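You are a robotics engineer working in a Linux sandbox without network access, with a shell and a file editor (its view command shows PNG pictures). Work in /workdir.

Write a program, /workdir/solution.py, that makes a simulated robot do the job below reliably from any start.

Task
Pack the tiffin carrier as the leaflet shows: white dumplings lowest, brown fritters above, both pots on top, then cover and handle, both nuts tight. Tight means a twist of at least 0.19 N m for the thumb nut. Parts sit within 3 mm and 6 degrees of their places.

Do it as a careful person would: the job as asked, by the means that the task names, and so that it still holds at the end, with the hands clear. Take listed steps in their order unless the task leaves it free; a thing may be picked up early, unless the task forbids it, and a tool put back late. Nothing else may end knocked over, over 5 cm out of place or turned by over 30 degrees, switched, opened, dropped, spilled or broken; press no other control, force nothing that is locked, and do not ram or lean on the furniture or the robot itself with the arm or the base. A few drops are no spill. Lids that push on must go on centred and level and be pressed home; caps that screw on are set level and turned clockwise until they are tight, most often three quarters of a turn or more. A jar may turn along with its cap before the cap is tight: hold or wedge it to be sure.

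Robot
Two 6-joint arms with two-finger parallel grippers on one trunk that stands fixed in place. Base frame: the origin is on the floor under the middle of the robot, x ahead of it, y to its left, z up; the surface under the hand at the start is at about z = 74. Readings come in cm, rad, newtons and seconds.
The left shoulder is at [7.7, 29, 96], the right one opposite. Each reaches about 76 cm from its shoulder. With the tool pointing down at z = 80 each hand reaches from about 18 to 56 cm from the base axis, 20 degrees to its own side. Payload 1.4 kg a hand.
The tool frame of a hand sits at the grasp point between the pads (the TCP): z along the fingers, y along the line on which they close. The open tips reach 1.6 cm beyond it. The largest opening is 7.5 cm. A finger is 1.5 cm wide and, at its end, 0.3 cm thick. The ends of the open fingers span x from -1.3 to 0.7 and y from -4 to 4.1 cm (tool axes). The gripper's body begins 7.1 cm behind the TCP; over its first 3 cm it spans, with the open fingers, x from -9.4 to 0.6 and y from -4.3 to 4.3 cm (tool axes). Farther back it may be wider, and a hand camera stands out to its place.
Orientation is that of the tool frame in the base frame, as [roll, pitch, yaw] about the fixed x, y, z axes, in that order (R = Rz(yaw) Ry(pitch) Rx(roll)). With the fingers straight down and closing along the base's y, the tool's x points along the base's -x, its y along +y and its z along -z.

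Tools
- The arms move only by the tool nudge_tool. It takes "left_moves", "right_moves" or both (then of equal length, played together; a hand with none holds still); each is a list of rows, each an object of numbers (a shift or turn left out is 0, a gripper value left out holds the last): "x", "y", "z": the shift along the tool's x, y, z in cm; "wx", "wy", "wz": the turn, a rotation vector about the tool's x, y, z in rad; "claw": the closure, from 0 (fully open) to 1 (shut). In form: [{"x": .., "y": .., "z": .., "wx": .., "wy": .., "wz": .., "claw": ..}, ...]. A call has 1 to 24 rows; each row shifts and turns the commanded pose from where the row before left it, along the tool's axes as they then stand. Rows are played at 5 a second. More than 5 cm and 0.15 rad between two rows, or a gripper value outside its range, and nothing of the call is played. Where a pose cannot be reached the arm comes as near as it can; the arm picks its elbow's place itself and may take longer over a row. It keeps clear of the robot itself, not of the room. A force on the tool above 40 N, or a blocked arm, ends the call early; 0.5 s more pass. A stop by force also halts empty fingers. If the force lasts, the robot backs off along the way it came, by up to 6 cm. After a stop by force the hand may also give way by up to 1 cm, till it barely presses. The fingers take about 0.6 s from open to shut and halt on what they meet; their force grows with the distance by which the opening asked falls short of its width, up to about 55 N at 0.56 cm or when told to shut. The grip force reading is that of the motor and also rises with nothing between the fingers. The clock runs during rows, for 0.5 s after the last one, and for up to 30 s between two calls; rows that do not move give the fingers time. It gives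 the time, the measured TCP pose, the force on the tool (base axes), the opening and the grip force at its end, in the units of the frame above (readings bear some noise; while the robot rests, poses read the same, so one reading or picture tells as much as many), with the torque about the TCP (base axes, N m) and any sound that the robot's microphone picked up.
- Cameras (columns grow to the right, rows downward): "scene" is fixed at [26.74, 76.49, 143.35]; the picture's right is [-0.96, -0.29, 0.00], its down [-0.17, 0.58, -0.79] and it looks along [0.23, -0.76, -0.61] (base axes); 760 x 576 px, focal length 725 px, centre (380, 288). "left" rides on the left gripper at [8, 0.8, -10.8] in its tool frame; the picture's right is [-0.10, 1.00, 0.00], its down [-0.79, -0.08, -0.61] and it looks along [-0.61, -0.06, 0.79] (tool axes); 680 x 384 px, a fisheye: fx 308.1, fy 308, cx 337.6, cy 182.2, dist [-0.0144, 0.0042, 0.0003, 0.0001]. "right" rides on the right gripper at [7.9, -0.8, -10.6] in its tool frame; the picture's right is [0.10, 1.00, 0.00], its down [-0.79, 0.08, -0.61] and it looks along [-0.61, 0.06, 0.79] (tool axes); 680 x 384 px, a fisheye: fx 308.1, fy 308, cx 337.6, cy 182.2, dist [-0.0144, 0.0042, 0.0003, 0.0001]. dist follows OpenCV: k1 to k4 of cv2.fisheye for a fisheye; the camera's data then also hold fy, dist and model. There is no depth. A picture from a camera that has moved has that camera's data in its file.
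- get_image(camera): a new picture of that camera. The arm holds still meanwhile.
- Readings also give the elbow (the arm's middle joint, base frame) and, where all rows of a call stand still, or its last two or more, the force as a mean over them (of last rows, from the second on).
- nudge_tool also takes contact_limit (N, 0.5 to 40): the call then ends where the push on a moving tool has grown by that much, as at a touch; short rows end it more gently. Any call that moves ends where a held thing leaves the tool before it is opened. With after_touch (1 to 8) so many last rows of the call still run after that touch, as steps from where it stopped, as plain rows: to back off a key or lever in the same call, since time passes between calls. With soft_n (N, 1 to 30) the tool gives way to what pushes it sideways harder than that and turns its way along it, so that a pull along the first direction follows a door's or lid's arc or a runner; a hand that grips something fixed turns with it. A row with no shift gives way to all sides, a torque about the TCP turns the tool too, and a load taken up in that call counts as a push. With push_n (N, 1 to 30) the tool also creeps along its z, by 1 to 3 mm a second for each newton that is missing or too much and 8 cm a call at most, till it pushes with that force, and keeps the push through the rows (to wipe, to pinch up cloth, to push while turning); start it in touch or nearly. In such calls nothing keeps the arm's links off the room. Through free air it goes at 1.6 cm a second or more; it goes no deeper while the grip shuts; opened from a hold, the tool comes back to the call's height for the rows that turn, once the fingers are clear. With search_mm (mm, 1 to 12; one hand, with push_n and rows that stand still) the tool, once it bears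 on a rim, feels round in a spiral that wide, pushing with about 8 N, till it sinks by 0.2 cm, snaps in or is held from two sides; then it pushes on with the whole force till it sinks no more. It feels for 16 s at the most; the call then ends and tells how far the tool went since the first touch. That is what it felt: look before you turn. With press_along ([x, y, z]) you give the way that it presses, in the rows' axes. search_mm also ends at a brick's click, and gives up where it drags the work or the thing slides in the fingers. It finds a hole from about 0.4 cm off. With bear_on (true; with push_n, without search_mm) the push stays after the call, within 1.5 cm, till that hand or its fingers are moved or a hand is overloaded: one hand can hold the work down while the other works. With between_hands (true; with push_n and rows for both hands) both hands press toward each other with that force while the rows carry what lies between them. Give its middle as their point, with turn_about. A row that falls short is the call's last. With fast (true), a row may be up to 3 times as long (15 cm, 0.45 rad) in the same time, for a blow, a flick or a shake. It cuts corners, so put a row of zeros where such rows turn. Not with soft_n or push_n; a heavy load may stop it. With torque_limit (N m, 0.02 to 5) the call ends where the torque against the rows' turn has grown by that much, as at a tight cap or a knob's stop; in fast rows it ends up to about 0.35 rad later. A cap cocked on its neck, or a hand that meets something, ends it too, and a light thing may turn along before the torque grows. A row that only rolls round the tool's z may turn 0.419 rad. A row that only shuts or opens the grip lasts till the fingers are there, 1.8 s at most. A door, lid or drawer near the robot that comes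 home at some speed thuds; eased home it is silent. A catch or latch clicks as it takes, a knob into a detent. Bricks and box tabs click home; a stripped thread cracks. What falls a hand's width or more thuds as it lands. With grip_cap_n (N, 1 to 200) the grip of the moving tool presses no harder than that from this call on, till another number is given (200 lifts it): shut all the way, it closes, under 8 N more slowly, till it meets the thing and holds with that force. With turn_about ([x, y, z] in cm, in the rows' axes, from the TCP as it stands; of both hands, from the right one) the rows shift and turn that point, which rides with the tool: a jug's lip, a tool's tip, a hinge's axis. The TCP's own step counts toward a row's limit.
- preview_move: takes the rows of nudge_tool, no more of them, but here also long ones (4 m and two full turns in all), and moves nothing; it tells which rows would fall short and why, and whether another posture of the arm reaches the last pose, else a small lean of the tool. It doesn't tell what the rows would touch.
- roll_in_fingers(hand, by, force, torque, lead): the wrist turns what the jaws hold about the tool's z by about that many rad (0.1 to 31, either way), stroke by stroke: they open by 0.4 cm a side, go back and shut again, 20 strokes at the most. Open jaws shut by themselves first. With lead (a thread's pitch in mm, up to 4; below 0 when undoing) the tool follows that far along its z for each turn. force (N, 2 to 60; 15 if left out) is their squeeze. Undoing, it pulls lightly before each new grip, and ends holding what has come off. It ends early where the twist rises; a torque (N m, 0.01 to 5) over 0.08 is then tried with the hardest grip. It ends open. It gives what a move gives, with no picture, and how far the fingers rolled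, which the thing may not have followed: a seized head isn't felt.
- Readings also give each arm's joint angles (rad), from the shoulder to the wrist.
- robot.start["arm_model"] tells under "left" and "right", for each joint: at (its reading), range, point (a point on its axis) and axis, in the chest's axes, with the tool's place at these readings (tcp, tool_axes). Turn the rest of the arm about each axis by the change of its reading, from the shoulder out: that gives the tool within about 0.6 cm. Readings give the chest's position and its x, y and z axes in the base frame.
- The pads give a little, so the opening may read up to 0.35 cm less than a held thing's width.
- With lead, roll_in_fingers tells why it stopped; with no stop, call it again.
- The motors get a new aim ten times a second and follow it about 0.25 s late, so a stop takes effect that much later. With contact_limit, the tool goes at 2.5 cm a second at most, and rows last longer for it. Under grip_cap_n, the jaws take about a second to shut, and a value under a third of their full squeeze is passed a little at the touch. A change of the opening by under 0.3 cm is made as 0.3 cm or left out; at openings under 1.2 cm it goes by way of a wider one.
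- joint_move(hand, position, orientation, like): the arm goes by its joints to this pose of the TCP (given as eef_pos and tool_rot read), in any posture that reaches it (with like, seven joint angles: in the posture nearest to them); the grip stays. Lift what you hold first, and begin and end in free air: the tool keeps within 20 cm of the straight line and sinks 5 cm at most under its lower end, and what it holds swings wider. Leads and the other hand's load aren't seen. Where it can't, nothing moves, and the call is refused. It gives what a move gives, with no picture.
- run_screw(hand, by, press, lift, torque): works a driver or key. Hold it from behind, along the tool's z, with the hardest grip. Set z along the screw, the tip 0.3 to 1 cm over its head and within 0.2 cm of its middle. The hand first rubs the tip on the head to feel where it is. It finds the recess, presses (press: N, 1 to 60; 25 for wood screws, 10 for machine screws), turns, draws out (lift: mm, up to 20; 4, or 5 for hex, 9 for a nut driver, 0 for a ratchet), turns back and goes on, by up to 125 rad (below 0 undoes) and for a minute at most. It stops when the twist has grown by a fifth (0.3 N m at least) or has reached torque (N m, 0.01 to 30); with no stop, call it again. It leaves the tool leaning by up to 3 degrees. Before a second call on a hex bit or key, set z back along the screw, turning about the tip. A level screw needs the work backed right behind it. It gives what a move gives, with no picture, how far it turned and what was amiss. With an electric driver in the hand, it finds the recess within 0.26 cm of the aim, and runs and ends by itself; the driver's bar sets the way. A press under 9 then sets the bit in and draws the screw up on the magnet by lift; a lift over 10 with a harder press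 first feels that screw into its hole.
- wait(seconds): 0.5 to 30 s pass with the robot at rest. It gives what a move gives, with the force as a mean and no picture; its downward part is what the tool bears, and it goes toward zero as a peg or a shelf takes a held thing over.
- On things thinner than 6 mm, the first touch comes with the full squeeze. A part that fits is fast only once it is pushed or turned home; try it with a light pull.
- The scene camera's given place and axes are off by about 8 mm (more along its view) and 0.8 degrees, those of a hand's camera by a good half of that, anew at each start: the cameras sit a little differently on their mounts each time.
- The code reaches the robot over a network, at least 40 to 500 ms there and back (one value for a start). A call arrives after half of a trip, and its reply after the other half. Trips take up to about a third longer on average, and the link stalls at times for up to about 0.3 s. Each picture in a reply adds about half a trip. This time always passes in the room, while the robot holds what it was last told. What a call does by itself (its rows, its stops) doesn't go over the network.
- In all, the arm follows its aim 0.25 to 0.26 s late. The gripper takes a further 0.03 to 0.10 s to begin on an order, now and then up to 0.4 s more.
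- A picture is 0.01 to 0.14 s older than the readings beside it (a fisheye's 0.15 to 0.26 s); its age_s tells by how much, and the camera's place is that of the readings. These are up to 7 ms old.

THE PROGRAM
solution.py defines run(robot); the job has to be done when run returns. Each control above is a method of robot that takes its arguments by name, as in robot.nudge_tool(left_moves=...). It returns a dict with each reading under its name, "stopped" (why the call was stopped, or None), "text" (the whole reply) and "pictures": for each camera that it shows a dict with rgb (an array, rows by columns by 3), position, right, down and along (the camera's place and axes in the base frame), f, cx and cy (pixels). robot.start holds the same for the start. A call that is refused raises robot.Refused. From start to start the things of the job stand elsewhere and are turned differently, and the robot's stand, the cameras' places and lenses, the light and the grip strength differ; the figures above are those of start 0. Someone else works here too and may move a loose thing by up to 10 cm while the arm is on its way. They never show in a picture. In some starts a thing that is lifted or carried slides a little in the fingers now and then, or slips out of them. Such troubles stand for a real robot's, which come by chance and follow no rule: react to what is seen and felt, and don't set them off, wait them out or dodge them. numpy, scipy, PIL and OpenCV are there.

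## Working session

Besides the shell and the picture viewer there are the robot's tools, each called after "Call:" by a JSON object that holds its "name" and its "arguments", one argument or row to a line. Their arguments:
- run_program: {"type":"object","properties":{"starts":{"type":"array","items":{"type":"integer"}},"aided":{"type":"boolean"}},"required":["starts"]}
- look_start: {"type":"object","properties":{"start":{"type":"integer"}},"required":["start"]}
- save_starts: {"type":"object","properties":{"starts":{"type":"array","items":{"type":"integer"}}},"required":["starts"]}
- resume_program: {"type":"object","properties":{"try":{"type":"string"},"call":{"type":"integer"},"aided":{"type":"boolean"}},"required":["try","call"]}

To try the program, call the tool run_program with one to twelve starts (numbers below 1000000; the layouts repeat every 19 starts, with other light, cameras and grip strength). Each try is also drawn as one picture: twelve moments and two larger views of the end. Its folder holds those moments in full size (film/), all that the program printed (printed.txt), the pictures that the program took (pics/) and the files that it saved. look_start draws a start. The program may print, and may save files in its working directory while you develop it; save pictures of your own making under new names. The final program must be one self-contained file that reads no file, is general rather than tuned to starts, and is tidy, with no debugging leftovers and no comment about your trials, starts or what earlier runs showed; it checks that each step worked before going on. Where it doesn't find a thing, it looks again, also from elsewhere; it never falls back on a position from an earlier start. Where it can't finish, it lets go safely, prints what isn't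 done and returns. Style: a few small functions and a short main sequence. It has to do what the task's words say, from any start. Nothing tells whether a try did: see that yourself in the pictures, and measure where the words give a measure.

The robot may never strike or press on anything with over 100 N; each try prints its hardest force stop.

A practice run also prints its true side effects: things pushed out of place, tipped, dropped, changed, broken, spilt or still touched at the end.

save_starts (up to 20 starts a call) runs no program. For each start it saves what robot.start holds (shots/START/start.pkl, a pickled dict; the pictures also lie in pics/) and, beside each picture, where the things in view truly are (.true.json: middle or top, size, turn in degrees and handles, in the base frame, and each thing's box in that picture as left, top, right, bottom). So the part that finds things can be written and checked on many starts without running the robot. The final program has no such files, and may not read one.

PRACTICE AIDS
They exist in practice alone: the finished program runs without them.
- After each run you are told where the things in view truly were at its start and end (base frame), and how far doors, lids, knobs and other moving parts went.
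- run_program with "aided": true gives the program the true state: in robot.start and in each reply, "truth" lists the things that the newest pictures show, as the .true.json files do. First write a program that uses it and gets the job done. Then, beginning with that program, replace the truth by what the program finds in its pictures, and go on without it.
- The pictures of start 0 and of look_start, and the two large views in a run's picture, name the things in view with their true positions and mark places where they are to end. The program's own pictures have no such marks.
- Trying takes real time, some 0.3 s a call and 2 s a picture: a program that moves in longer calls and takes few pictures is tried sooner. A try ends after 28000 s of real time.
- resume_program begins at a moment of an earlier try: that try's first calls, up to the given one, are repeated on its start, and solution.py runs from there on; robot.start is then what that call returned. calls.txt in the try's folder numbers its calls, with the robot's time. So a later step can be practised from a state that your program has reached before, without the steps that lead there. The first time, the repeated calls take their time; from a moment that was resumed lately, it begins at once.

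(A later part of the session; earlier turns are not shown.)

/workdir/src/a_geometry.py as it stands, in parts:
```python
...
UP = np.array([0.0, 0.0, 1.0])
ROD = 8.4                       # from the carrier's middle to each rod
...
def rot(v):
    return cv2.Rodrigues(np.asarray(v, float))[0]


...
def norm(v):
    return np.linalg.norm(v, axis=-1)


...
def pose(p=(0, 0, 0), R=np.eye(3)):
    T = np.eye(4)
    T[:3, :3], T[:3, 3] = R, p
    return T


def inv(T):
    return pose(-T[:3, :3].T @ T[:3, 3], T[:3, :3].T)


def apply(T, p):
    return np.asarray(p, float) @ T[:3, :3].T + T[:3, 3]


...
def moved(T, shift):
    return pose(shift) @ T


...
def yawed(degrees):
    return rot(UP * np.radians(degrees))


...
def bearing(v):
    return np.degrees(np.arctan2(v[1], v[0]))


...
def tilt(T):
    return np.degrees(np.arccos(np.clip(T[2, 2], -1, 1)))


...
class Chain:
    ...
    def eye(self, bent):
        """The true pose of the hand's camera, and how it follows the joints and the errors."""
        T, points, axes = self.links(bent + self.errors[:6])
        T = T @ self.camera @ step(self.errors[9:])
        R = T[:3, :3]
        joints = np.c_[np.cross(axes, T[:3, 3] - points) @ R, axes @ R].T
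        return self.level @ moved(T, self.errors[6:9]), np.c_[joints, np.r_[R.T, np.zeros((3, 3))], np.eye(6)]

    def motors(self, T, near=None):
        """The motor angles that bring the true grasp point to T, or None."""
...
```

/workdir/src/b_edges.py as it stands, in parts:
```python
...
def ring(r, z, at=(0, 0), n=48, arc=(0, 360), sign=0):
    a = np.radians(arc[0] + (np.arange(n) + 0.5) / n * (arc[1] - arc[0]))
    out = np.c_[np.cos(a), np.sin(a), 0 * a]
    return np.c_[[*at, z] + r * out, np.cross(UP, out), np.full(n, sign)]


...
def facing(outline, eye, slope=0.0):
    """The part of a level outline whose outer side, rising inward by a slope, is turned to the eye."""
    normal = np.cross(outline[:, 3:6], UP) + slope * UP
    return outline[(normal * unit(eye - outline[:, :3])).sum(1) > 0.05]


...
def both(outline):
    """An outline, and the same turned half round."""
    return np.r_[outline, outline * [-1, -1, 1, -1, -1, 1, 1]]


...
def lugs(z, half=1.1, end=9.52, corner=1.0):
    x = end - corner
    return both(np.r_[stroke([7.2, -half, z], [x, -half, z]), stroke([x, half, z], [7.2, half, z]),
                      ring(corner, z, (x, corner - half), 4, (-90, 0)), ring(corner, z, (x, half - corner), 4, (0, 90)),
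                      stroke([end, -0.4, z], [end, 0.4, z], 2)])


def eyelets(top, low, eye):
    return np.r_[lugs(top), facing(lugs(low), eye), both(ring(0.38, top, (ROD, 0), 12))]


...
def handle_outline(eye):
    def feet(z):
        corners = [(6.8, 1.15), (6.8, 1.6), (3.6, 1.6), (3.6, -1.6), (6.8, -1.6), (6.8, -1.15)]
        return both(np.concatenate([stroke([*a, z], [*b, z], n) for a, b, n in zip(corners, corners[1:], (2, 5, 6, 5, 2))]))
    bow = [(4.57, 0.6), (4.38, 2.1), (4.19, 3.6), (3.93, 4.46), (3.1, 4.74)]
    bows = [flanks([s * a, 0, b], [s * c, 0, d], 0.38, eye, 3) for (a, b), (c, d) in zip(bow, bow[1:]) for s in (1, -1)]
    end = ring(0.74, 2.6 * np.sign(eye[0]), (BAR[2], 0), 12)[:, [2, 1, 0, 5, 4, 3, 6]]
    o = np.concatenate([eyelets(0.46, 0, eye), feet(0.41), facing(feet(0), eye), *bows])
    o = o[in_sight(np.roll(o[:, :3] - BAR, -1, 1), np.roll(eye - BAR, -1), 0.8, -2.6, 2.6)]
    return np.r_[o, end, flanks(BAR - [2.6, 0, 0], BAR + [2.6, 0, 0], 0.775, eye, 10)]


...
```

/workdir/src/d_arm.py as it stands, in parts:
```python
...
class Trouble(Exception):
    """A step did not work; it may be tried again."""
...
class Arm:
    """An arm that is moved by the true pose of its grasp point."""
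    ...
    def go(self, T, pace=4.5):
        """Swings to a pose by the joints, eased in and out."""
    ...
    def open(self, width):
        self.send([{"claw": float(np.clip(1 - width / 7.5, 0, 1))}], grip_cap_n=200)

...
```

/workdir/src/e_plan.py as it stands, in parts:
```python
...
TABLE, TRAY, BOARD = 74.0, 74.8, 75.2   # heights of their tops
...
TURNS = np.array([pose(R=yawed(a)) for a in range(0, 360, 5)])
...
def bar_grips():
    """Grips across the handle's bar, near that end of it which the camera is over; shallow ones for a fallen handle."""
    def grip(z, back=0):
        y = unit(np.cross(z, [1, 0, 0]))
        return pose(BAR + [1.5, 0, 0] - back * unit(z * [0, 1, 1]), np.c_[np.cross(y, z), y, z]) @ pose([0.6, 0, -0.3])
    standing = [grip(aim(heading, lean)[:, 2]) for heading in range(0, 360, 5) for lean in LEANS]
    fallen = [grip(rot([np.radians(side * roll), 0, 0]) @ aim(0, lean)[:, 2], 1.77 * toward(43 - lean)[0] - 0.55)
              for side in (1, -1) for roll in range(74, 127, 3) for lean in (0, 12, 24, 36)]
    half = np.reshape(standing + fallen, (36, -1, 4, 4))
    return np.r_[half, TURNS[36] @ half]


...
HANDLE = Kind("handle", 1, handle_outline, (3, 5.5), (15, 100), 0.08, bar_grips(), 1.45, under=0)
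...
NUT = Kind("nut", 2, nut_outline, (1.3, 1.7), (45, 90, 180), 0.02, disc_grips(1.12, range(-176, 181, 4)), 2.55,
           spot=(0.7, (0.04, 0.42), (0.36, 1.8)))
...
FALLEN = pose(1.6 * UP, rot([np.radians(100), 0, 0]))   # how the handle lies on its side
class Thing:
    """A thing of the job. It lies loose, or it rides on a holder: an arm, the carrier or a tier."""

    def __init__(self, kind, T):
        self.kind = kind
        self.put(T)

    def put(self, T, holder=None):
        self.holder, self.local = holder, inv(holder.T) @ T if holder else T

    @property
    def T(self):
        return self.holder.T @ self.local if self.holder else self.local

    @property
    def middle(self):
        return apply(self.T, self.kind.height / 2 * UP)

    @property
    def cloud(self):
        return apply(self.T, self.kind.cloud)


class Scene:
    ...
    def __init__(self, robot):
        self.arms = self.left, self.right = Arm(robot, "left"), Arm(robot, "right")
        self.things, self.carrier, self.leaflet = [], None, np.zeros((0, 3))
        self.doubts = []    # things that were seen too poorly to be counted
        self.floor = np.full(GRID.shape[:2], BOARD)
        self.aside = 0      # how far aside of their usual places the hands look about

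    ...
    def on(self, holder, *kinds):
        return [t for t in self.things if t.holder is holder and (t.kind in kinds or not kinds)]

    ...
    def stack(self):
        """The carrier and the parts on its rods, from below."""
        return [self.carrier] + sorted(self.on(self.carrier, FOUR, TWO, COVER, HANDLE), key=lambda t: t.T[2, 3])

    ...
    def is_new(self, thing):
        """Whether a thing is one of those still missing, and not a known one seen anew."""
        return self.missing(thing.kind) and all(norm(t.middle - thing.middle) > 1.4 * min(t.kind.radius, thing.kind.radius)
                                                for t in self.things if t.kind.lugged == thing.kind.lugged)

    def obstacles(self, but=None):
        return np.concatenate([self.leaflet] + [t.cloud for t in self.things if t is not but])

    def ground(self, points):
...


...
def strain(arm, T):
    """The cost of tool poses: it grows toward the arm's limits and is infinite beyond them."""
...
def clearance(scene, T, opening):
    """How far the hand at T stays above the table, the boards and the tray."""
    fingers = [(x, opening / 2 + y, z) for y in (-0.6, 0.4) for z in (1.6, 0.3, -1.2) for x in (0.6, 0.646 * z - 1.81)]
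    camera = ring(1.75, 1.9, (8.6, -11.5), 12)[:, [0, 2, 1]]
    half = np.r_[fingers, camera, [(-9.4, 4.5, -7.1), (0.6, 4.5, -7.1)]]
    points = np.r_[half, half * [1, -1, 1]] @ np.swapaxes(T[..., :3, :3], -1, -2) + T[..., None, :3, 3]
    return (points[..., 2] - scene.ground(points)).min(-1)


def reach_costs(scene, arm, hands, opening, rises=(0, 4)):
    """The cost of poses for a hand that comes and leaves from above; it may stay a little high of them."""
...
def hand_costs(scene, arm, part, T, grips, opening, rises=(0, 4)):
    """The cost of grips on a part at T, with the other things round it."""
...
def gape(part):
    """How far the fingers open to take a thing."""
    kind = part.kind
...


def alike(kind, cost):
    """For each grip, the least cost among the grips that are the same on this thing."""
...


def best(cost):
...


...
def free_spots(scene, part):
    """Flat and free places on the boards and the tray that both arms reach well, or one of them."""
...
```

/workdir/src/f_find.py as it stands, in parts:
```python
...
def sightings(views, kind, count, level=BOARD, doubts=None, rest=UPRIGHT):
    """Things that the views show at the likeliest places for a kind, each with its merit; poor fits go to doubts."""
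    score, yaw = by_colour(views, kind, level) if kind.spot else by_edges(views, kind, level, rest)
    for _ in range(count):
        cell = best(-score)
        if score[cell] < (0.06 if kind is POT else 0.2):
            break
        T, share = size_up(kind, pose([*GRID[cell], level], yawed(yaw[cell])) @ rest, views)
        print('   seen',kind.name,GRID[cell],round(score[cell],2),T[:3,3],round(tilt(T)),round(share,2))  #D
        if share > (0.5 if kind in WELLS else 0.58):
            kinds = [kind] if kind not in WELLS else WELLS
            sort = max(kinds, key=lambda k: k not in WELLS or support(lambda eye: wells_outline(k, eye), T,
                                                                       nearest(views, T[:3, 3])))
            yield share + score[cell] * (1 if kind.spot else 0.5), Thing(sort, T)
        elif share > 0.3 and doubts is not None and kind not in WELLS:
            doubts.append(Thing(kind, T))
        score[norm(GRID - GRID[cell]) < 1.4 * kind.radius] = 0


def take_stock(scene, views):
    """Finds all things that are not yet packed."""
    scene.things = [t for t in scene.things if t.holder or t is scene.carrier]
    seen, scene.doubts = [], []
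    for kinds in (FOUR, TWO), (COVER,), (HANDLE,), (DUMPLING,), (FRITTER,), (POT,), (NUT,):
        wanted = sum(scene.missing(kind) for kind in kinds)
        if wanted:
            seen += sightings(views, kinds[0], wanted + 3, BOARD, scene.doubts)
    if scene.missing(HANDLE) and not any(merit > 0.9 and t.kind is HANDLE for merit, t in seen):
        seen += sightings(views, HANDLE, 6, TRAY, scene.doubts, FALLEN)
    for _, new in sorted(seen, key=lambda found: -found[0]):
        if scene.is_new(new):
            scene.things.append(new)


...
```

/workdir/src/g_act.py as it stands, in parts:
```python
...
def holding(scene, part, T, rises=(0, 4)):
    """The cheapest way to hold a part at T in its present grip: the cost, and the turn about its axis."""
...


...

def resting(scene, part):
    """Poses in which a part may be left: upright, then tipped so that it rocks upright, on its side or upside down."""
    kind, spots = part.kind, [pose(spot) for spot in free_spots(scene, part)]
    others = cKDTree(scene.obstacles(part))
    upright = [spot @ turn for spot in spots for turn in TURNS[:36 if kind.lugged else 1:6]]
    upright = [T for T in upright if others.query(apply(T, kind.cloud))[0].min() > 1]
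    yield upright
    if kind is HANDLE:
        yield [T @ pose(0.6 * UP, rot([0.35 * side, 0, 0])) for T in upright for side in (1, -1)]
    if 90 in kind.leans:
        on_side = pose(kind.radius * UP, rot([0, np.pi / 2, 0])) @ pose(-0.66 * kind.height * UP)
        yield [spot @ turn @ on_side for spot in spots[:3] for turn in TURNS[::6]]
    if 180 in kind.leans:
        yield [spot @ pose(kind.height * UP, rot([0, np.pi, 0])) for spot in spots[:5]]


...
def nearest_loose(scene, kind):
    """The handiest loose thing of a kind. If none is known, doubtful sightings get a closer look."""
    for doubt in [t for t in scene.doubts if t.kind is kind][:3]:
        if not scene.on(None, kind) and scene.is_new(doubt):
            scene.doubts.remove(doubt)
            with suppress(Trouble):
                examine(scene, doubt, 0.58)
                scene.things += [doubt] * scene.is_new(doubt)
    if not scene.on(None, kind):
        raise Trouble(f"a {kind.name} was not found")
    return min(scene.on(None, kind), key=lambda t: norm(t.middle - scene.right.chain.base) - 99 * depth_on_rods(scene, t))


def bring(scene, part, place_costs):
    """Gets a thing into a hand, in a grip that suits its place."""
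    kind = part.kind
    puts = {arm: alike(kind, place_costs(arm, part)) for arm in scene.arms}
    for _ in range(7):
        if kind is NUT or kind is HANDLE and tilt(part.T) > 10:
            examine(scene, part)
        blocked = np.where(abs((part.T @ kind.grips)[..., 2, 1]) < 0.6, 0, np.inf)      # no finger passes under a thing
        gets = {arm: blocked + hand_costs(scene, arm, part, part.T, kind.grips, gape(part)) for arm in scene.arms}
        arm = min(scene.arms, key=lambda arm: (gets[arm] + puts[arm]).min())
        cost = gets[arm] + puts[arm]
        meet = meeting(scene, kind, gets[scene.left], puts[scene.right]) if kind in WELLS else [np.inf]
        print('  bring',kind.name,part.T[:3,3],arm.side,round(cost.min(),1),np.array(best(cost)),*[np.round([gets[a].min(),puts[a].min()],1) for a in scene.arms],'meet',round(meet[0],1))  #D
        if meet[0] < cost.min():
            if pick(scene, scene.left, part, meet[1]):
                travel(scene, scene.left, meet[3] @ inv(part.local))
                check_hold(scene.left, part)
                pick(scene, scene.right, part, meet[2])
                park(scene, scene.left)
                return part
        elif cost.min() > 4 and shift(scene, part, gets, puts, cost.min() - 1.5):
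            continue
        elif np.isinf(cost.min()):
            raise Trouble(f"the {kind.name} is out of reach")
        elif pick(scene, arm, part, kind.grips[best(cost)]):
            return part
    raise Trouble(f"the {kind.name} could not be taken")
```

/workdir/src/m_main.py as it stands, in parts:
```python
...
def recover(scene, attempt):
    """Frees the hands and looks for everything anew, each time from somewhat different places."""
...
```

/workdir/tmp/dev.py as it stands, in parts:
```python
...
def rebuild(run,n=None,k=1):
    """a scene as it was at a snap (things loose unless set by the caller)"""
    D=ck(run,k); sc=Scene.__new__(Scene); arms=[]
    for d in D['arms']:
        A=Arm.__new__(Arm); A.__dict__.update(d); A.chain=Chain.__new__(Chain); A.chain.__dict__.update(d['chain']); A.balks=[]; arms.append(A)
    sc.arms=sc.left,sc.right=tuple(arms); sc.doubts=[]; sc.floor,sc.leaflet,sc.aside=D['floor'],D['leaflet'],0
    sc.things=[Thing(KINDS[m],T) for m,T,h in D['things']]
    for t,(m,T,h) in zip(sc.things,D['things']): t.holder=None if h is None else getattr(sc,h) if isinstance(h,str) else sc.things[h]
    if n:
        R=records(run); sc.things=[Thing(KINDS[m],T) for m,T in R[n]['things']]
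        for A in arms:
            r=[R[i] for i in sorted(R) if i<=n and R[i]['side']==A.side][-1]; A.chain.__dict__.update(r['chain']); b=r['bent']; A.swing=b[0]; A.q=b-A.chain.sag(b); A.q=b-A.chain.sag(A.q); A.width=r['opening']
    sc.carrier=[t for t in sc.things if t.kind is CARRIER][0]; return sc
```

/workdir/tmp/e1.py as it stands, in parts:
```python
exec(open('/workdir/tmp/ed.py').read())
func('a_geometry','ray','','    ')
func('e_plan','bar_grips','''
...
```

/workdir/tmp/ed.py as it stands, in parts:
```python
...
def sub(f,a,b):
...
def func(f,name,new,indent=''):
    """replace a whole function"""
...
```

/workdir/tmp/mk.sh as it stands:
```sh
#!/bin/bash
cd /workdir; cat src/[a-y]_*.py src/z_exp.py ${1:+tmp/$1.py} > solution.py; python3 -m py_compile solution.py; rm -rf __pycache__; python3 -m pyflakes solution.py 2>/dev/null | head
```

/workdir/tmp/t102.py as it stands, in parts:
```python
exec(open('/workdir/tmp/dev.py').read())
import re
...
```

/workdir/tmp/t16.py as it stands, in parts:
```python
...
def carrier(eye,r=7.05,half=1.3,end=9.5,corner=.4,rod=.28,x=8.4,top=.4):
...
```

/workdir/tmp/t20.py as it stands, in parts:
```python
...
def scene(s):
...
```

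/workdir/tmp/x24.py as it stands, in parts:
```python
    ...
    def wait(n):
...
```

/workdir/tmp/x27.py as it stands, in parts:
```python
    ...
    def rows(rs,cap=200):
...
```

View /workdir/tmp/sheet.png

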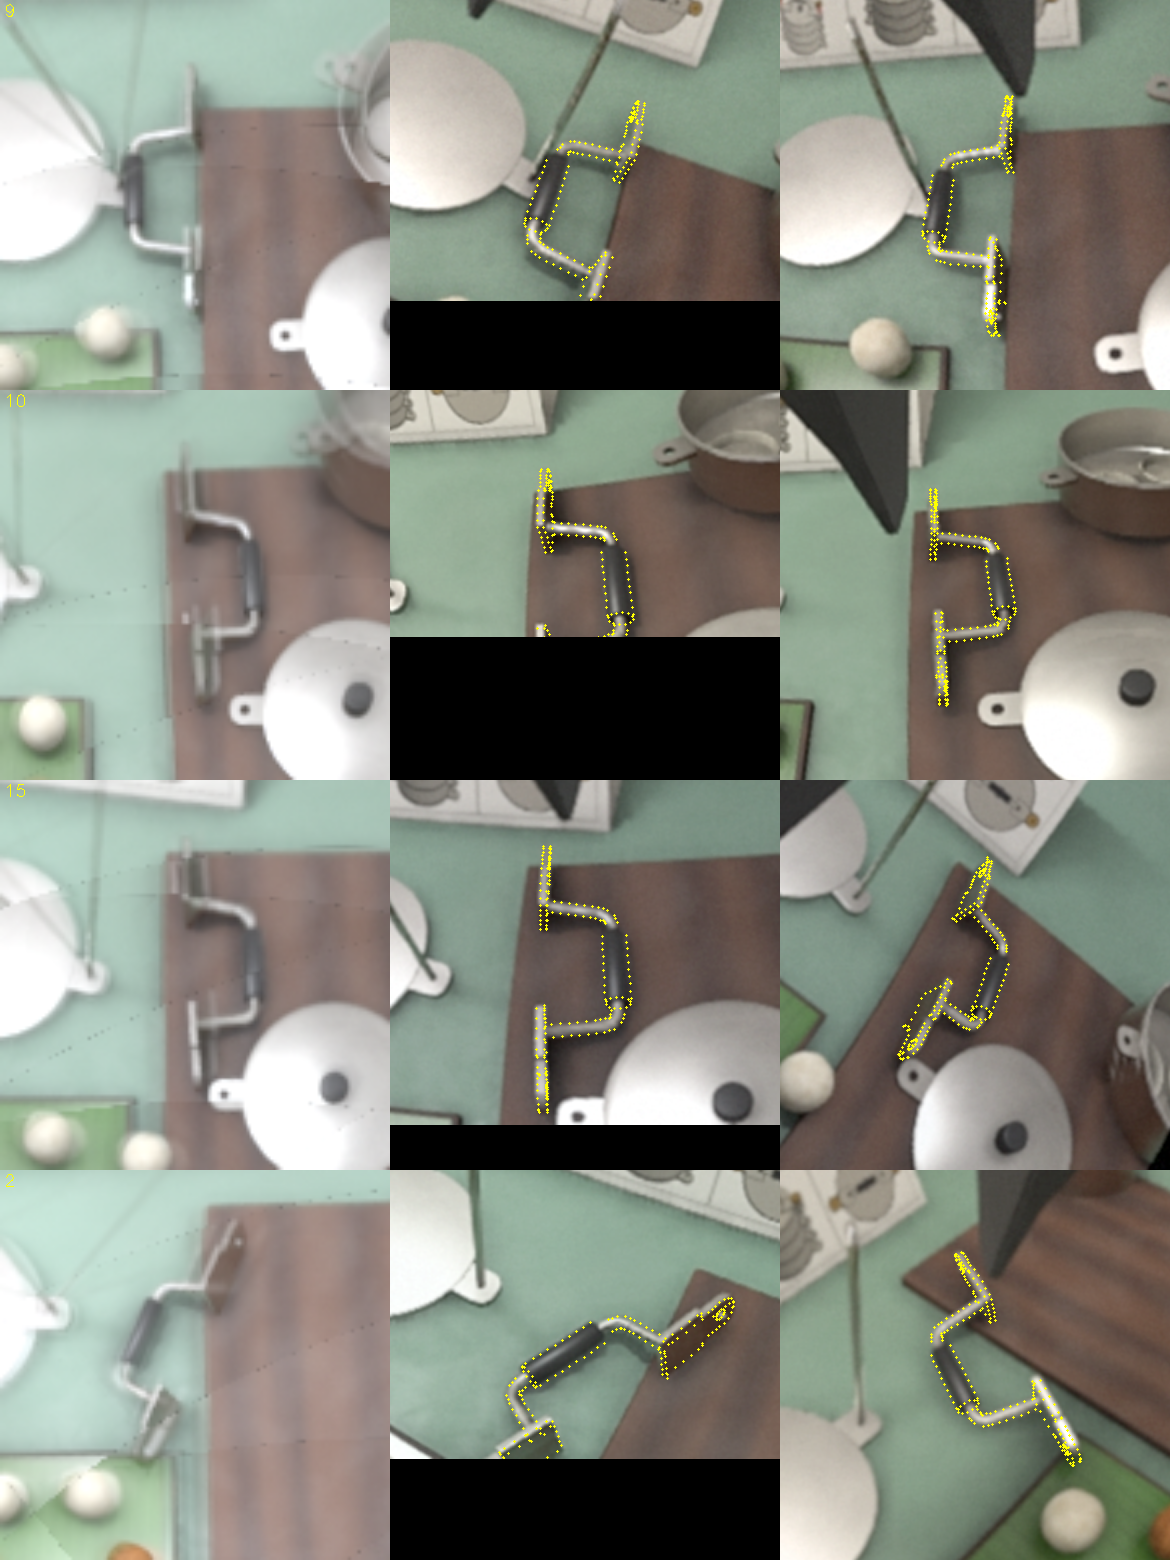

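```bash
cd /workdir && cat > tmp/e2.py <<'E'
exec(open('/workdir/tmp/ed.py').read())
sub('b_edges','''    o = np.concatenate([eyelets(0.46, 0, eye), feet(0.41), facing(feet(0), eye), *bows])
''','''    above, below = np.array([eye[2] - 0.46, -eye[2]]) > 0.2 * norm(eye[:2])
    faces = [o if whole else facing(o, eye) for o, whole in ((lugs(0.46), above), (feet(0.41), above),
                                                             (lugs(0), below), (feet(0), below))]
    o = np.concatenate([both(ring(0.38, 0.46 * above, (ROD, 0), 12 * (above | below))), *faces, *bows])
''') if 'eyelets(0.46' in open('/workdir/src/b_edges.py').read() else sub('a_geometry','''    o = np.concatenate([eyelets(0.46, 0, eye), feet(0.41), facing(feet(0), eye), *bows])
''','''    above, below = np.array([eye[2] - 0.46, -eye[2]]) > 0.2 * norm(eye[:2])
    faces = [o if whole else facing(o, eye) for o, whole in ((lugs(0.46), above), (feet(0.41), above),
                                                             (lugs(0), below), (feet(0), below))]
    o = np.concatenate([both(ring(0.38, 0.46 * above, (ROD, 0), 12 * (above | below))), *faces, *bows])
''')
sub('f_find','sightings(views, HANDLE, 6, TRAY','sightings(views, HANDLE, 10, TRAY')
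E
python3 tmp/e2.py; python3 tmp/t102.py; cat > tmp/t103.py <<'E'
exec(open('/workdir/tmp/dev.py').read())
run=sys.argv[1]
def examine(scene,part,*a):
    if 10<tilt(part.T)<30: part.put(pose([*part.T[:2,3],BOARD],yawed(bearing(part.T[:3,0]))))
def pick(scene,arm,part,grip):
    H=part.T@grip; print('   pick',arm.side,H[:3,3],'z',H[:3,2],'y',H[:3,1],'clear',round(clearance(scene,H,gape(part)),2),'strain',strain(arm,H).round(2)); part.grip=grip; part.arm=arm; return True
def set_down(scene,part,places):
    h=scene.things; part.holder=part.arm; part.local=inv(part.grip)
    c,turn=holding(scene,part,places[0]); H=places[0]@turn@part.grip
    print('   set',places[0][:3,3],round(tilt(places[0])),'cost',round(c,1),H[:3,3],'z',H[:3,2],'y',H[:3,1],'x',H[:3,0],'strain',strain(part.arm,H).round(2),'q',part.arm.chain.motors(H)); part.put(places[0]@turn)
def thread(scene,part,seat): pass
def seated(scene,kind,seat): return False
sc=rebuild(run,None,8); T0=sc.on(None,HANDLE)[0].T; print(T0[:3,3],bearing(T0[:3,0]),sc.carrier.T[:3,3])
for T in [T0]+[pose([x,y,BOARD if sc.ground(np.array([x,y,0.]))>75 else TABLE],yawed(a))@FALLEN for x,y,a in ((50,-32,0),(50,-32,180),(55,-30,60),(45,-25,120),(42,-10,90),(45,10,-40),(60,-30,0))]:
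    sc=rebuild(run,None,8); b=sc.on(None,HANDLE)[0]; b.put(T)
    t0=time.time(); print('-----',T[:3,3],round(bearing(T[:3,0])),round(tilt(T)))
    try: stack(sc,HANDLE,15.25)
    except Trouble as e: print('T',e)
    print(round(time.time()-t0,1))
E
python3 tmp/t103.py 062_start72; grep "bring handle" runs/062_*/out.txt
```

```text
9 [ 56.2 -25.   75.5] [ 55.25 -27.25] 0.61 180 [ 55.18 -24.77  75.71] 93.2747063943083 0.6314699792960663 3
10 [ 60.  -33.6  76.4] [ 60. -31.] 0.66 6 [ 60.04 -33.54  76.13] 100.06080741461668 0.6914893617021277 5
15 [ 51.  -29.9  76.4] [ 51.25 -27.25] 0.7 6 [ 51.68 -30.02  76.11] 101.95114094675513 0.492600422832981 3
2 [ 49.  -13.4  75.7] [ 46.75 -16.  ] 0.48 150 [ 48.57 -13.7   75.51] 109.73151822021934 0.6852497096399536 5
1 [ 51.2 -30.3  75.7] [ 49.75 -33.  ] 0.5 174 [ 50.58 -30.34  75.63] 116.18058548276662 0.597165991902834 4
8 [ 54.9 -38.   76.4] [ 52.75 -35.25] 0.39 6 [ 52.7  -38.04  76.53] 98.44233838046993 0.4003831417624521 4
[ 50.56 -28.28  75.39] -0.03794278630839293 [ 53.69 -11.02  74.03]
----- [ 50.56 -28.28  75.39] 0 1
  bring handle [ 50.56 -28.28  75.39] right 0.9 [49 19] [inf  1.] [0.1 0.5] meet inf
   pick right [ 48.43 -28.26  80.14] z [ 0.49 -0.19 -0.85] y [-0.    0.98 -0.22] clear 2.79 strain 0.0
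T the handle does not sit right
0.5
----- [ 50.  -32.   76.8] 0 100
  bring handle [ 50.  -32.   76.8] left inf [0 0] [inf  1.] [1.6 0.5] meet inf
   shift right 5.9 (np.int64(67), np.int64(2)) [40.  22.  75.2] 0 0
   pick right [ 47.9  -36.95  76.99] z [-0.    0.24 -0.97] y [0.   0.97 0.24] clear -0.33 strain 0.37
   set [40.  22.  75.2] 0 cost 1.9 [40.15 19.66 80.04] z [ 0.86  0.5  -0.07] y [-0.06 -0.03 -1.  ] x [ 0.5  -0.87  0.  ] strain 0.85 q [ 1.19  1.29  1.5  -1.09  2.23 -1.5 ]
  bring handle [40.  22.  75.2] right 1.0 [46 21] [0.1 1. ] [0.5 0.5] meet inf
   pick right [41.05 20.1  80.04] z [ 0.25  0.53 -0.81] y [-0.74 -0.43 -0.51] clear 2.18 strain 0.24
T the handle does not sit right
0.9
----- [ 50.  -32.   76.8] 180 100
  bring handle [ 50.  -32.   76.8] left inf [0 0] [inf  1.] [1.6 0.5] meet inf
   shift right 7.3 (np.int64(34), np.int64(4)) [49.  25.  75.2] 0 0
   pick right [ 47.9  -27.16  77.01] z [-0.   -0.14 -0.99] y [ 0.    0.99 -0.14] clear -0.1 strain 0.22
   set [49.  25.  75.2] 0 cost 2.7 [46.66 25.15 79.93] z [0.5  0.87 0.03] y [-0.02 -0.03  1.  ] x [-0.87  0.5   0.  ] strain 0.9 q [ 0.82  1.52  1.09 -1.05  1.33  1.59]
  bring handle [49.  25.  75.2] left 1.3 [19 20] [0.1 1. ] [inf 0.5] meet inf
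   pick left [47.12 26.09 79.97] z [ 0.65  0.24 -0.72] y [0.4  0.7  0.59] clear 2.02 strain 0.02
T the handle does not sit right
0.7
----- [ 55.  -30.   76.8] 60 100
  bring handle [ 55.  -30.   76.8] left inf [0 0] [inf  1.] [2.6 0.5] meet inf
   shift right 9.0 (np.int64(34), np.int64(6)) [51.  12.  75.2] 0 0
   pick right [ 60.23 -30.79  77.6 ] z [ 0.09  0.42 -0.9 ] y [ 0.86 -0.5  -0.14] clear 0.82 strain 2.2
   set [51.  12.  75.2] 0 cost 3.0 [48.62 12.85 79.91] z [0.59 0.81 0.03] y [-0.03 -0.02  1.  ] x [-0.81  0.59 -0.01] strain 1.39 q [ 0.63  1.33  1.62 -1.38  1.26  1.58]
  bring handle [51.  12.  75.2] right 1.2 [44  7] [0.1 1. ] [0.7 0.5] meet inf
   pick right [51.92 10.09 80.19] z [ 0.48  0.34 -0.81] y [-0.7  -0.41 -0.59] clear 2.31 strain 0.31
T the handle does not sit right
1.0
----- [ 45.  -25.   76.8] 120 100
  bring handle [ 45.  -25.   76.8] left inf [0 0] [inf  1.] [1.9 0.5] meet inf
   shift right 7.1 (np.int64(34), np.int64(22)) [44.  26.  75.8] 20 30
   pick right [ 48.01 -21.04  77.61] z [-0.15  0.38 -0.91] y [0.86 0.5  0.07] clear 1.67 strain 0.48
   set [44.  26.  75.8] 20 cost 2.6 [43.04 27.67 80.45] z [ 0.58  0.81 -0.1 ] y [0.09 0.05 0.99] x [-0.81  0.59  0.04] strain 0.73 q [ 0.93  1.36  1.27 -0.94  1.55  1.63]
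  bring handle [44.  26.  75.2] right 1.8 [47  8] [0.1 1. ] [1.  0.5] meet inf
   pick right [45.09 24.12 79.97] z [ 0.24  0.65 -0.72] y [-0.7  -0.4  -0.59] clear 2.02 strain 0.76
T the handle does not sit right
1.7
----- [ 42.  -10.   76.8] 90 100
  bring handle [ 42.  -10.   76.8] left inf [0 0] [inf  1.] [inf 0.5] meet inf
T the handle is out of reach
1.6
----- [45.  10.  76.8] -40 100
  bring handle [45.  10.  76.8] left inf [0 0] [1. 1.] [1.1 0.5] meet inf
   shift right 3.7 (np.int64(66), np.int64(16)) [40.  22.  75.2] 0 0
   pick right [40.11  7.44 76.93] z [ 0.25  0.3  -0.92] y [0.59 0.71 0.39] clear 0.55 strain 0.31
   set [40.  22.  75.2] 0 cost 1.4 [40.17 19.67 80.2 ] z [ 0.84  0.49 -0.22] y [-0.19 -0.11 -0.97] x [ 0.5  -0.87  0.  ] strain 0.47 q [ 1.19  1.17  1.54 -0.82  2.21 -1.38]
  bring handle [40.  22.  75.2] right 1.0 [46 21] [0.1 1. ] [0.5 0.5] meet inf
   pick right [41.05 20.1  80.04] z [ 0.25  0.53 -0.81] y [-0.74 -0.43 -0.51] clear 2.18 strain 0.24
T the handle does not sit right
0.8
----- [ 60.  -30.   76.8] 0 100
  bring handle [ 60.  -30.   76.8] left inf [0 0] [inf  1.] [inf 0.5] meet inf
T the handle is out of reach
1.5
runs/062_start57/out.txt:  bring handle [ 58.86 -30.43  75.16] right 1.7 [62  8] [inf inf] [0.2 0.9] meet inf
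runs/062_start58/out.txt:  bring handle [ 51.21 -34.64  75.35] right 1.4 [50 17] [inf inf] [0.1 0.8] meet inf
runs/062_start61/out.txt:  bring handle [ 49.19 -38.89  75.2 ] right 0.8 [60  3] [inf inf] [0.1 0.6] meet inf
runs/062_start62/out.txt:  bring handle [ 54.63 -27.44  75.24] right 1.4 [67  7] [inf 4.3] [0.2 0.6] meet inf
runs/062_start64/out.txt:  bring handle [ 48.42 -31.42  75.43] right 0.8 [64  3] [inf  1.] [0.1 0.5] meet inf
runs/062_start69/out.txt:  bring handle [ 55.4  -34.84  75.15] right 1.4 [25 19] [inf inf] [0.1 0.9] meet inf
runs/062_start70/out.txt:  bring handle [ 49.54 -23.57  75.14] right 1.2 [67  7] [1.3 0.7] [0.1 0.6] meet inf
runs/062_start70/out.txt:  bring handle [ 46.73 -38.85  75.06] right 0.8 [62  5] [inf 0.7] [0.1 0.5] meet inf
runs/062_start71/out.txt:  bring handle [ 49.05 -32.08  75.11] right 0.8 [64  4] [inf 1.7] [0.1 0.5] meet inf
runs/062_start72/out.txt:  bring handle [ 50.56 -28.28  75.39] right 0.9 [68  5] [inf  1.] [0.1 0.5] meet inf
runs/062_start74/out.txt:  bring handle [ 51.88 -25.29  75.13] right 1.1 [63  7] [inf 0.7] [0.1 0.7] meet inf
runs/062_start75/out.txt:  bring handle [ 42.38 -36.24  75.21] right 0.7 [62  4] [inf 0.8] [0.1 0.5] meet inf
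```

```bash
cd /workdir && cat > tmp/e3.py <<'E'
exec(open('/workdir/tmp/ed.py').read())
sub('e_plan','for lean in (0, 12, 24, 36)]','for lean in range(0, 49, 12)]')
sub('e_plan','''    half = np.r_[fingers, camera, [(-9.4, 4.5, -7.1), (0.6, 4.5, -7.1)]]
''','''    half = np.r_[fingers, camera, list(product((-9.4, 0.6), [4.5], (-7.1, -22)))]
''')
func('g_act','resting','''
def resting(scene, part):
    """Poses in which a part may be left: upright, then on its side and upside down if it can lie so."""
    kind, spots = part.kind, [pose(spot) for spot in free_spots(scene, part)]
    others = cKDTree(scene.obstacles(part))
    upright = [spot @ turn for spot in spots for turn in TURNS[:36 if kind.lugged else 1:6]]
    if part.fallen:     # it is left on an edge of its feet, from where it rocks upright
        upright = [T @ pose(0.7 * UP, rot([0.42 * side, 0, 0])) for T in upright for side in (1, -1)]
    yield [T for T in upright if others.query(apply(T, kind.cloud))[0].min() > 1]
    if 90 in kind.leans:
        on_side = pose(kind.radius * UP, rot([0, np.pi / 2, 0])) @ pose(-0.66 * kind.height * UP)
        yield [spot @ turn @ on_side for spot in spots[:3] for turn in TURNS[::6]]
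    if 180 in kind.leans:
        yield [spot @ pose(kind.height * UP, rot([0, np.pi, 0])) for spot in spots[:5]]
''')
sub('e_plan','''    @property
    def cloud(self):''','''    @property
    def fallen(self):
        """Whether it is the handle, and far from upright."""
        return self.kind is HANDLE and tilt(self.T) > 20

    @property
    def cloud(self):''')
sub('g_act','''        if kind is NUT or kind is HANDLE and tilt(part.T) > 10:
            examine(scene, part)
        blocked = np.where(abs((part.T @ kind.grips)[..., 2, 1]) < 0.6, 0, np.inf)      # no finger passes under a thing
        gets = {arm: blocked + hand_costs(scene, arm, part, part.T, kind.grips, gape(part)) for arm in scene.arms}
''','''        if kind is NUT or part.fallen:
            examine(scene, part)
        abreast = abs((part.T @ kind.grips)[..., 2, 1]) < (0.12 if part.fallen else 0.6)    # both fingers get down beside it
        gets = {arm: np.where(abreast, hand_costs(scene, arm, part, part.T, kind.grips, gape(part)), np.inf)
                for arm in scene.arms}
''')
sub('e_plan','self.doubts = []    # things that were seen too poorly to be counted','self.doubts = {}    # things that were seen too poorly to be counted, and how well')
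sub('f_find','doubts.append(Thing(kind, T))','doubts[Thing(kind, T)] = share')
sub('f_find','seen, scene.doubts = [], []','seen, scene.doubts = [], {}')
sub('g_act','''    for doubt in [t for t in scene.doubts if t.kind is kind][:3]:
        if not scene.on(None, kind) and scene.is_new(doubt):
            scene.doubts.remove(doubt)
''','''    for doubt in sorted((t for t in scene.doubts if t.kind is kind), key=scene.doubts.get, reverse=True)[:3]:
        if not scene.on(None, kind) and scene.is_new(doubt):
            del scene.doubts[doubt]
''')
E
python3 tmp/e3.py; sed -i 's/sc.doubts=\[\]/sc.doubts={}/' tmp/dev.py src/z_exp.py; python3 tmp/t103.py 062_start72 | grep -v "^T the handle does"
cat > tmp/x34.py <<'E'
LAST=1
def PROBE(scene):
    rng=np.random.default_rng(int(scene.carrier.T[0,3]*1000)); R=scene.left.robot
    _send=Arm.send; kind=HANDLE
    def truth(tag):
        r=R.get_image(camera='scene'); print(tag,[(t['centre'],t['yaw'],t['tilt']) for t in r['truth'] if t['name'].startswith('carrying')])
    if not DROPPED:
        DROPPED.append(1)
        part=scene.on(None,kind)[0]
        place=scene.carrier.T@pose([0,0,18.5])
        cs={a:hand_costs(scene,a,part,part.T,kind.grips,gape(part))+np.minimum(alike(kind,reach_costs(scene,a,place@kind.grips,gape(part))),5) for a in scene.arms}
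        arm=min(cs,key=lambda a:cs[a].min())
        pick(scene,arm,part,kind.grips[best(cs[arm])])
        p0=part.T[:3,3]; share=rng.uniform(.3,.7)
        d=(place[:3,3]-p0)*[1,1,0]; d=d*max(norm(d)-16,3)/norm(d)
        goal=moved(arm.T,d+UP*(place[2,3]-p0[2])*.8)
        def send(A,rows,**o):
            k=int(len(rows)*share); rows[k]['claw']=max(1-(kind.width+1.2)/7.5,0); return _send(A,rows,grip_cap_n=200,**o)
        Arm.send=send
        try: arm.go(goal,3)
        finally: Arm.send=_send
        R.wait(seconds=2); truth('DROP'); raise Trouble('dropped')
    def place_costs(arm,part):
        c=reach_costs(scene,arm,scene.carrier.T@pose([0,0,16])@kind.grips,3)
        return np.where(kind.grips[...,2,2]<-.7,c,np.inf)
    try: part=bring(scene,nearest_loose(scene,kind),place_costs)
    finally: truth('AFTER')
    print('HELD',round(tilt(part.T)))
DROPPED=[]
_sd=set_down
def set_down(scene,part,places):
    _sd(scene,part,places); r=scene.left.robot.get_image(camera='scene'); print('SET',part.middle,[(t['centre'],t['yaw'],t['tilt']) for t in r['truth'] if t['name'].startswith('carrying')])
_persist0=_persist
def _persist(scene,name,action,*details):
    for attempt in range(4):
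        try:
            if attempt: recover(scene,attempt)
            action(scene,*details); return True
        except Exception as trouble:
            if not isinstance(trouble,Trouble): traceback.print_exc(file=sys.stdout)
            print(f"Trouble with {name}: {trouble}.")
    return False
E
bash tmp/mk.sh x34
```

```text
[ 50.56 -28.28  75.39] -0.03794278630839293 [ 53.69 -11.02  74.03]
----- [ 50.56 -28.28  75.39] 0 1
  bring handle [ 50.56 -28.28  75.39] right 0.9 [49  6] [inf  1.] [0.1 0.5] meet inf
   pick right [ 48.43 -28.26  80.14] z [ 0.49 -0.19 -0.85] y [-0.    0.98 -0.22] clear 2.79 strain 0.0
0.5
----- [ 50.  -32.   76.8] 0 100
  bring handle [ 50.  -32.   76.8] left inf [0 0] [inf  1.] [1.6 0.5] meet inf
   shift right 4.6 (np.int64(66), np.int64(22)) [45.  21.  75.9] 24 30
   pick right [ 47.9  -36.73  77.02] z [-0.    0.03 -1.  ] y [-0.    1.    0.03] clear 0.14 strain 0.23
   set [45.  21.  75.9] 24 cost 1.6 [46.87 19.65 80.54] z [ 0.83  0.48 -0.28] y [-0.24 -0.14 -0.96] x [ 0.5  -0.87  0.  ] strain 0.36 q [ 1.06  1.21  1.35 -0.63  2.08 -1.4 ]
  bring handle [45.  21.  75.2] right 1.2 [46  1] [0.1 1. ] [0.6 0.5] meet inf
   pick right [46.04 19.1  80.04] z [ 0.32  0.56 -0.77] y [-0.7  -0.4  -0.59] clear 2.1 strain 0.32
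1.5
----- [ 50.  -32.   76.8] 180 100
  bring handle [ 50.  -32.   76.8] left inf [0 0] [inf  1.] [1.6 0.5] meet inf
   shift right 4.7 (np.int64(34), np.int64(4)) [40.  22.  75.9] 24 90
   pick right [ 47.9  -27.27  77.02] z [-0.   -0.03 -1.  ] y [ 0.    1.   -0.03] clear 0.14 strain 0.2
   set [40.  22.  75.9] 24 cost 1.7 [37.9  22.94 80.54] z [ 0.    0.96 -0.28] y [-0.    0.28  0.96] x [-1.  0. -0.] strain 0.41 q [ 0.79  1.22  1.34 -0.58  0.82  1.32]
  bring handle [40.  22.  75.2] left 1.5 [19  1] [0.1 1. ] [0.4 0.5] meet inf
   pick left [37.83 22.   79.97] z [ 0.45  0.53 -0.72] y [0.   0.8  0.59] clear 2.02 strain 0.17
1.5
----- [ 55.  -30.   76.8] 60 100
  bring handle [ 55.  -30.   76.8] left inf [0 0] [inf  1.] [2.6 0.5] meet inf
   shift right 6.0 (np.int64(34), np.int64(6)) [40.  22.  75.9] 24 60
   pick right [ 60.08 -30.71  77.61] z [ 0.18  0.37 -0.91] y [ 0.87 -0.5  -0.03] clear 0.68 strain 1.39
   set [40.  22.  75.9] 24 cost 1.8 [38.52 23.28 80.71] z [ 0.09  0.96 -0.25] y [0.14 0.24 0.96] x [-0.99  0.12  0.11] strain 0.53 q [ 0.8   1.22  1.39 -0.69  0.91  1.5 ]
  bring handle [40.  22.  75.2] right 1.4 [43 26] [0.1 1. ] [0.7 0.5] meet inf
   pick right [41.75 20.81 80.19] z [ 0.25  0.53 -0.81] y [-0.41 -0.7  -0.59] clear 2.31 strain 0.54
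1.4
----- [ 45.  -25.   76.8] 120 100
  bring handle [ 45.  -25.   76.8] left inf [0 0] [inf  1.] [3.2 0.5] meet inf
   shift right 7.0 (np.int64(34), np.int64(16)) [40.  22.  75.9] 24 60
   pick right [ 48.01 -21.04  77.61] z [-0.15  0.38 -0.91] y [0.86 0.5  0.07] clear 1.67 strain 0.48
   set [40.  22.  75.9] 24 cost 2.2 [38.5  23.25 80.54] z [ 0.1   0.98 -0.16] y [0.09 0.15 0.98] x [-0.99  0.11  0.07] strain 0.65 q [ 0.8   1.28  1.39 -0.87  0.9   1.53]
  bring handle [40.  22.  75.2] right 1.4 [43 26] [0.1 1. ] [0.7 0.5] meet inf
   pick right [41.75 20.81 80.19] z [ 0.25  0.53 -0.81] y [-0.41 -0.7  -0.59] clear 2.31 strain 0.54
1.5
----- [ 42.  -10.   76.8] 90 100
  bring handle [ 42.  -10.   76.8] left inf [0 0] [inf  1.] [inf 0.5] meet inf
T the handle is out of reach
1.5
----- [45.  10.  76.8] -40 100
  bring handle [45.  10.  76.8] left inf [0 0] [1.3 1. ] [2.  0.5] meet inf
   shift left 4.2 (np.int64(66), np.int64(17)) [46.  11.  75.9] 24 -60
   pick left [40.31  7.68 77.01] z [ 0.06  0.07 -1.  ] y [0.64 0.76 0.09] clear 0.33 strain 0.13
   set [46.  11.  75.9] 24 cost 1.8 [44.66  9.12 80.6 ] z [ 0.47 -0.82 -0.33] y [-0.16  0.28 -0.95] x [-0.87 -0.5   0.  ] strain 0.65 q [ 0.15  0.84  2.25 -0.99  0.74  1.2 ]
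  bring handle [46.  11.  75.2] right 0.9 [49 19] [0.2 1. ] [0.2 0.5] meet inf
   pick right [44.15  9.9  79.84] z [ 0.62  0.17 -0.77] y [-0.49  0.85 -0.21] clear 2.55 strain 0.02
1.7
----- [ 60.  -30.   76.8] 0 100
  bring handle [ 60.  -30.   76.8] left inf [0 0] [inf  1.] [inf 0.5] meet inf
T the handle is out of reach
1.4
```

```bash
cd /workdir && sed -i 's/for lean in range(0, 49, 12)\]/for lean in range(0, 37, 9)]/' src/e_plan.py && python3 tmp/t103.py 062_start72 | grep -v "^T the handle does" | tail -5; bash tmp/mk.sh x34
```

```text
1.7
----- [ 60.  -30.   76.8] 0 100
  bring handle [ 60.  -30.   76.8] left inf [0 0] [inf  1.] [inf 0.5] meet inf
T the handle is out of reach
1.4
```

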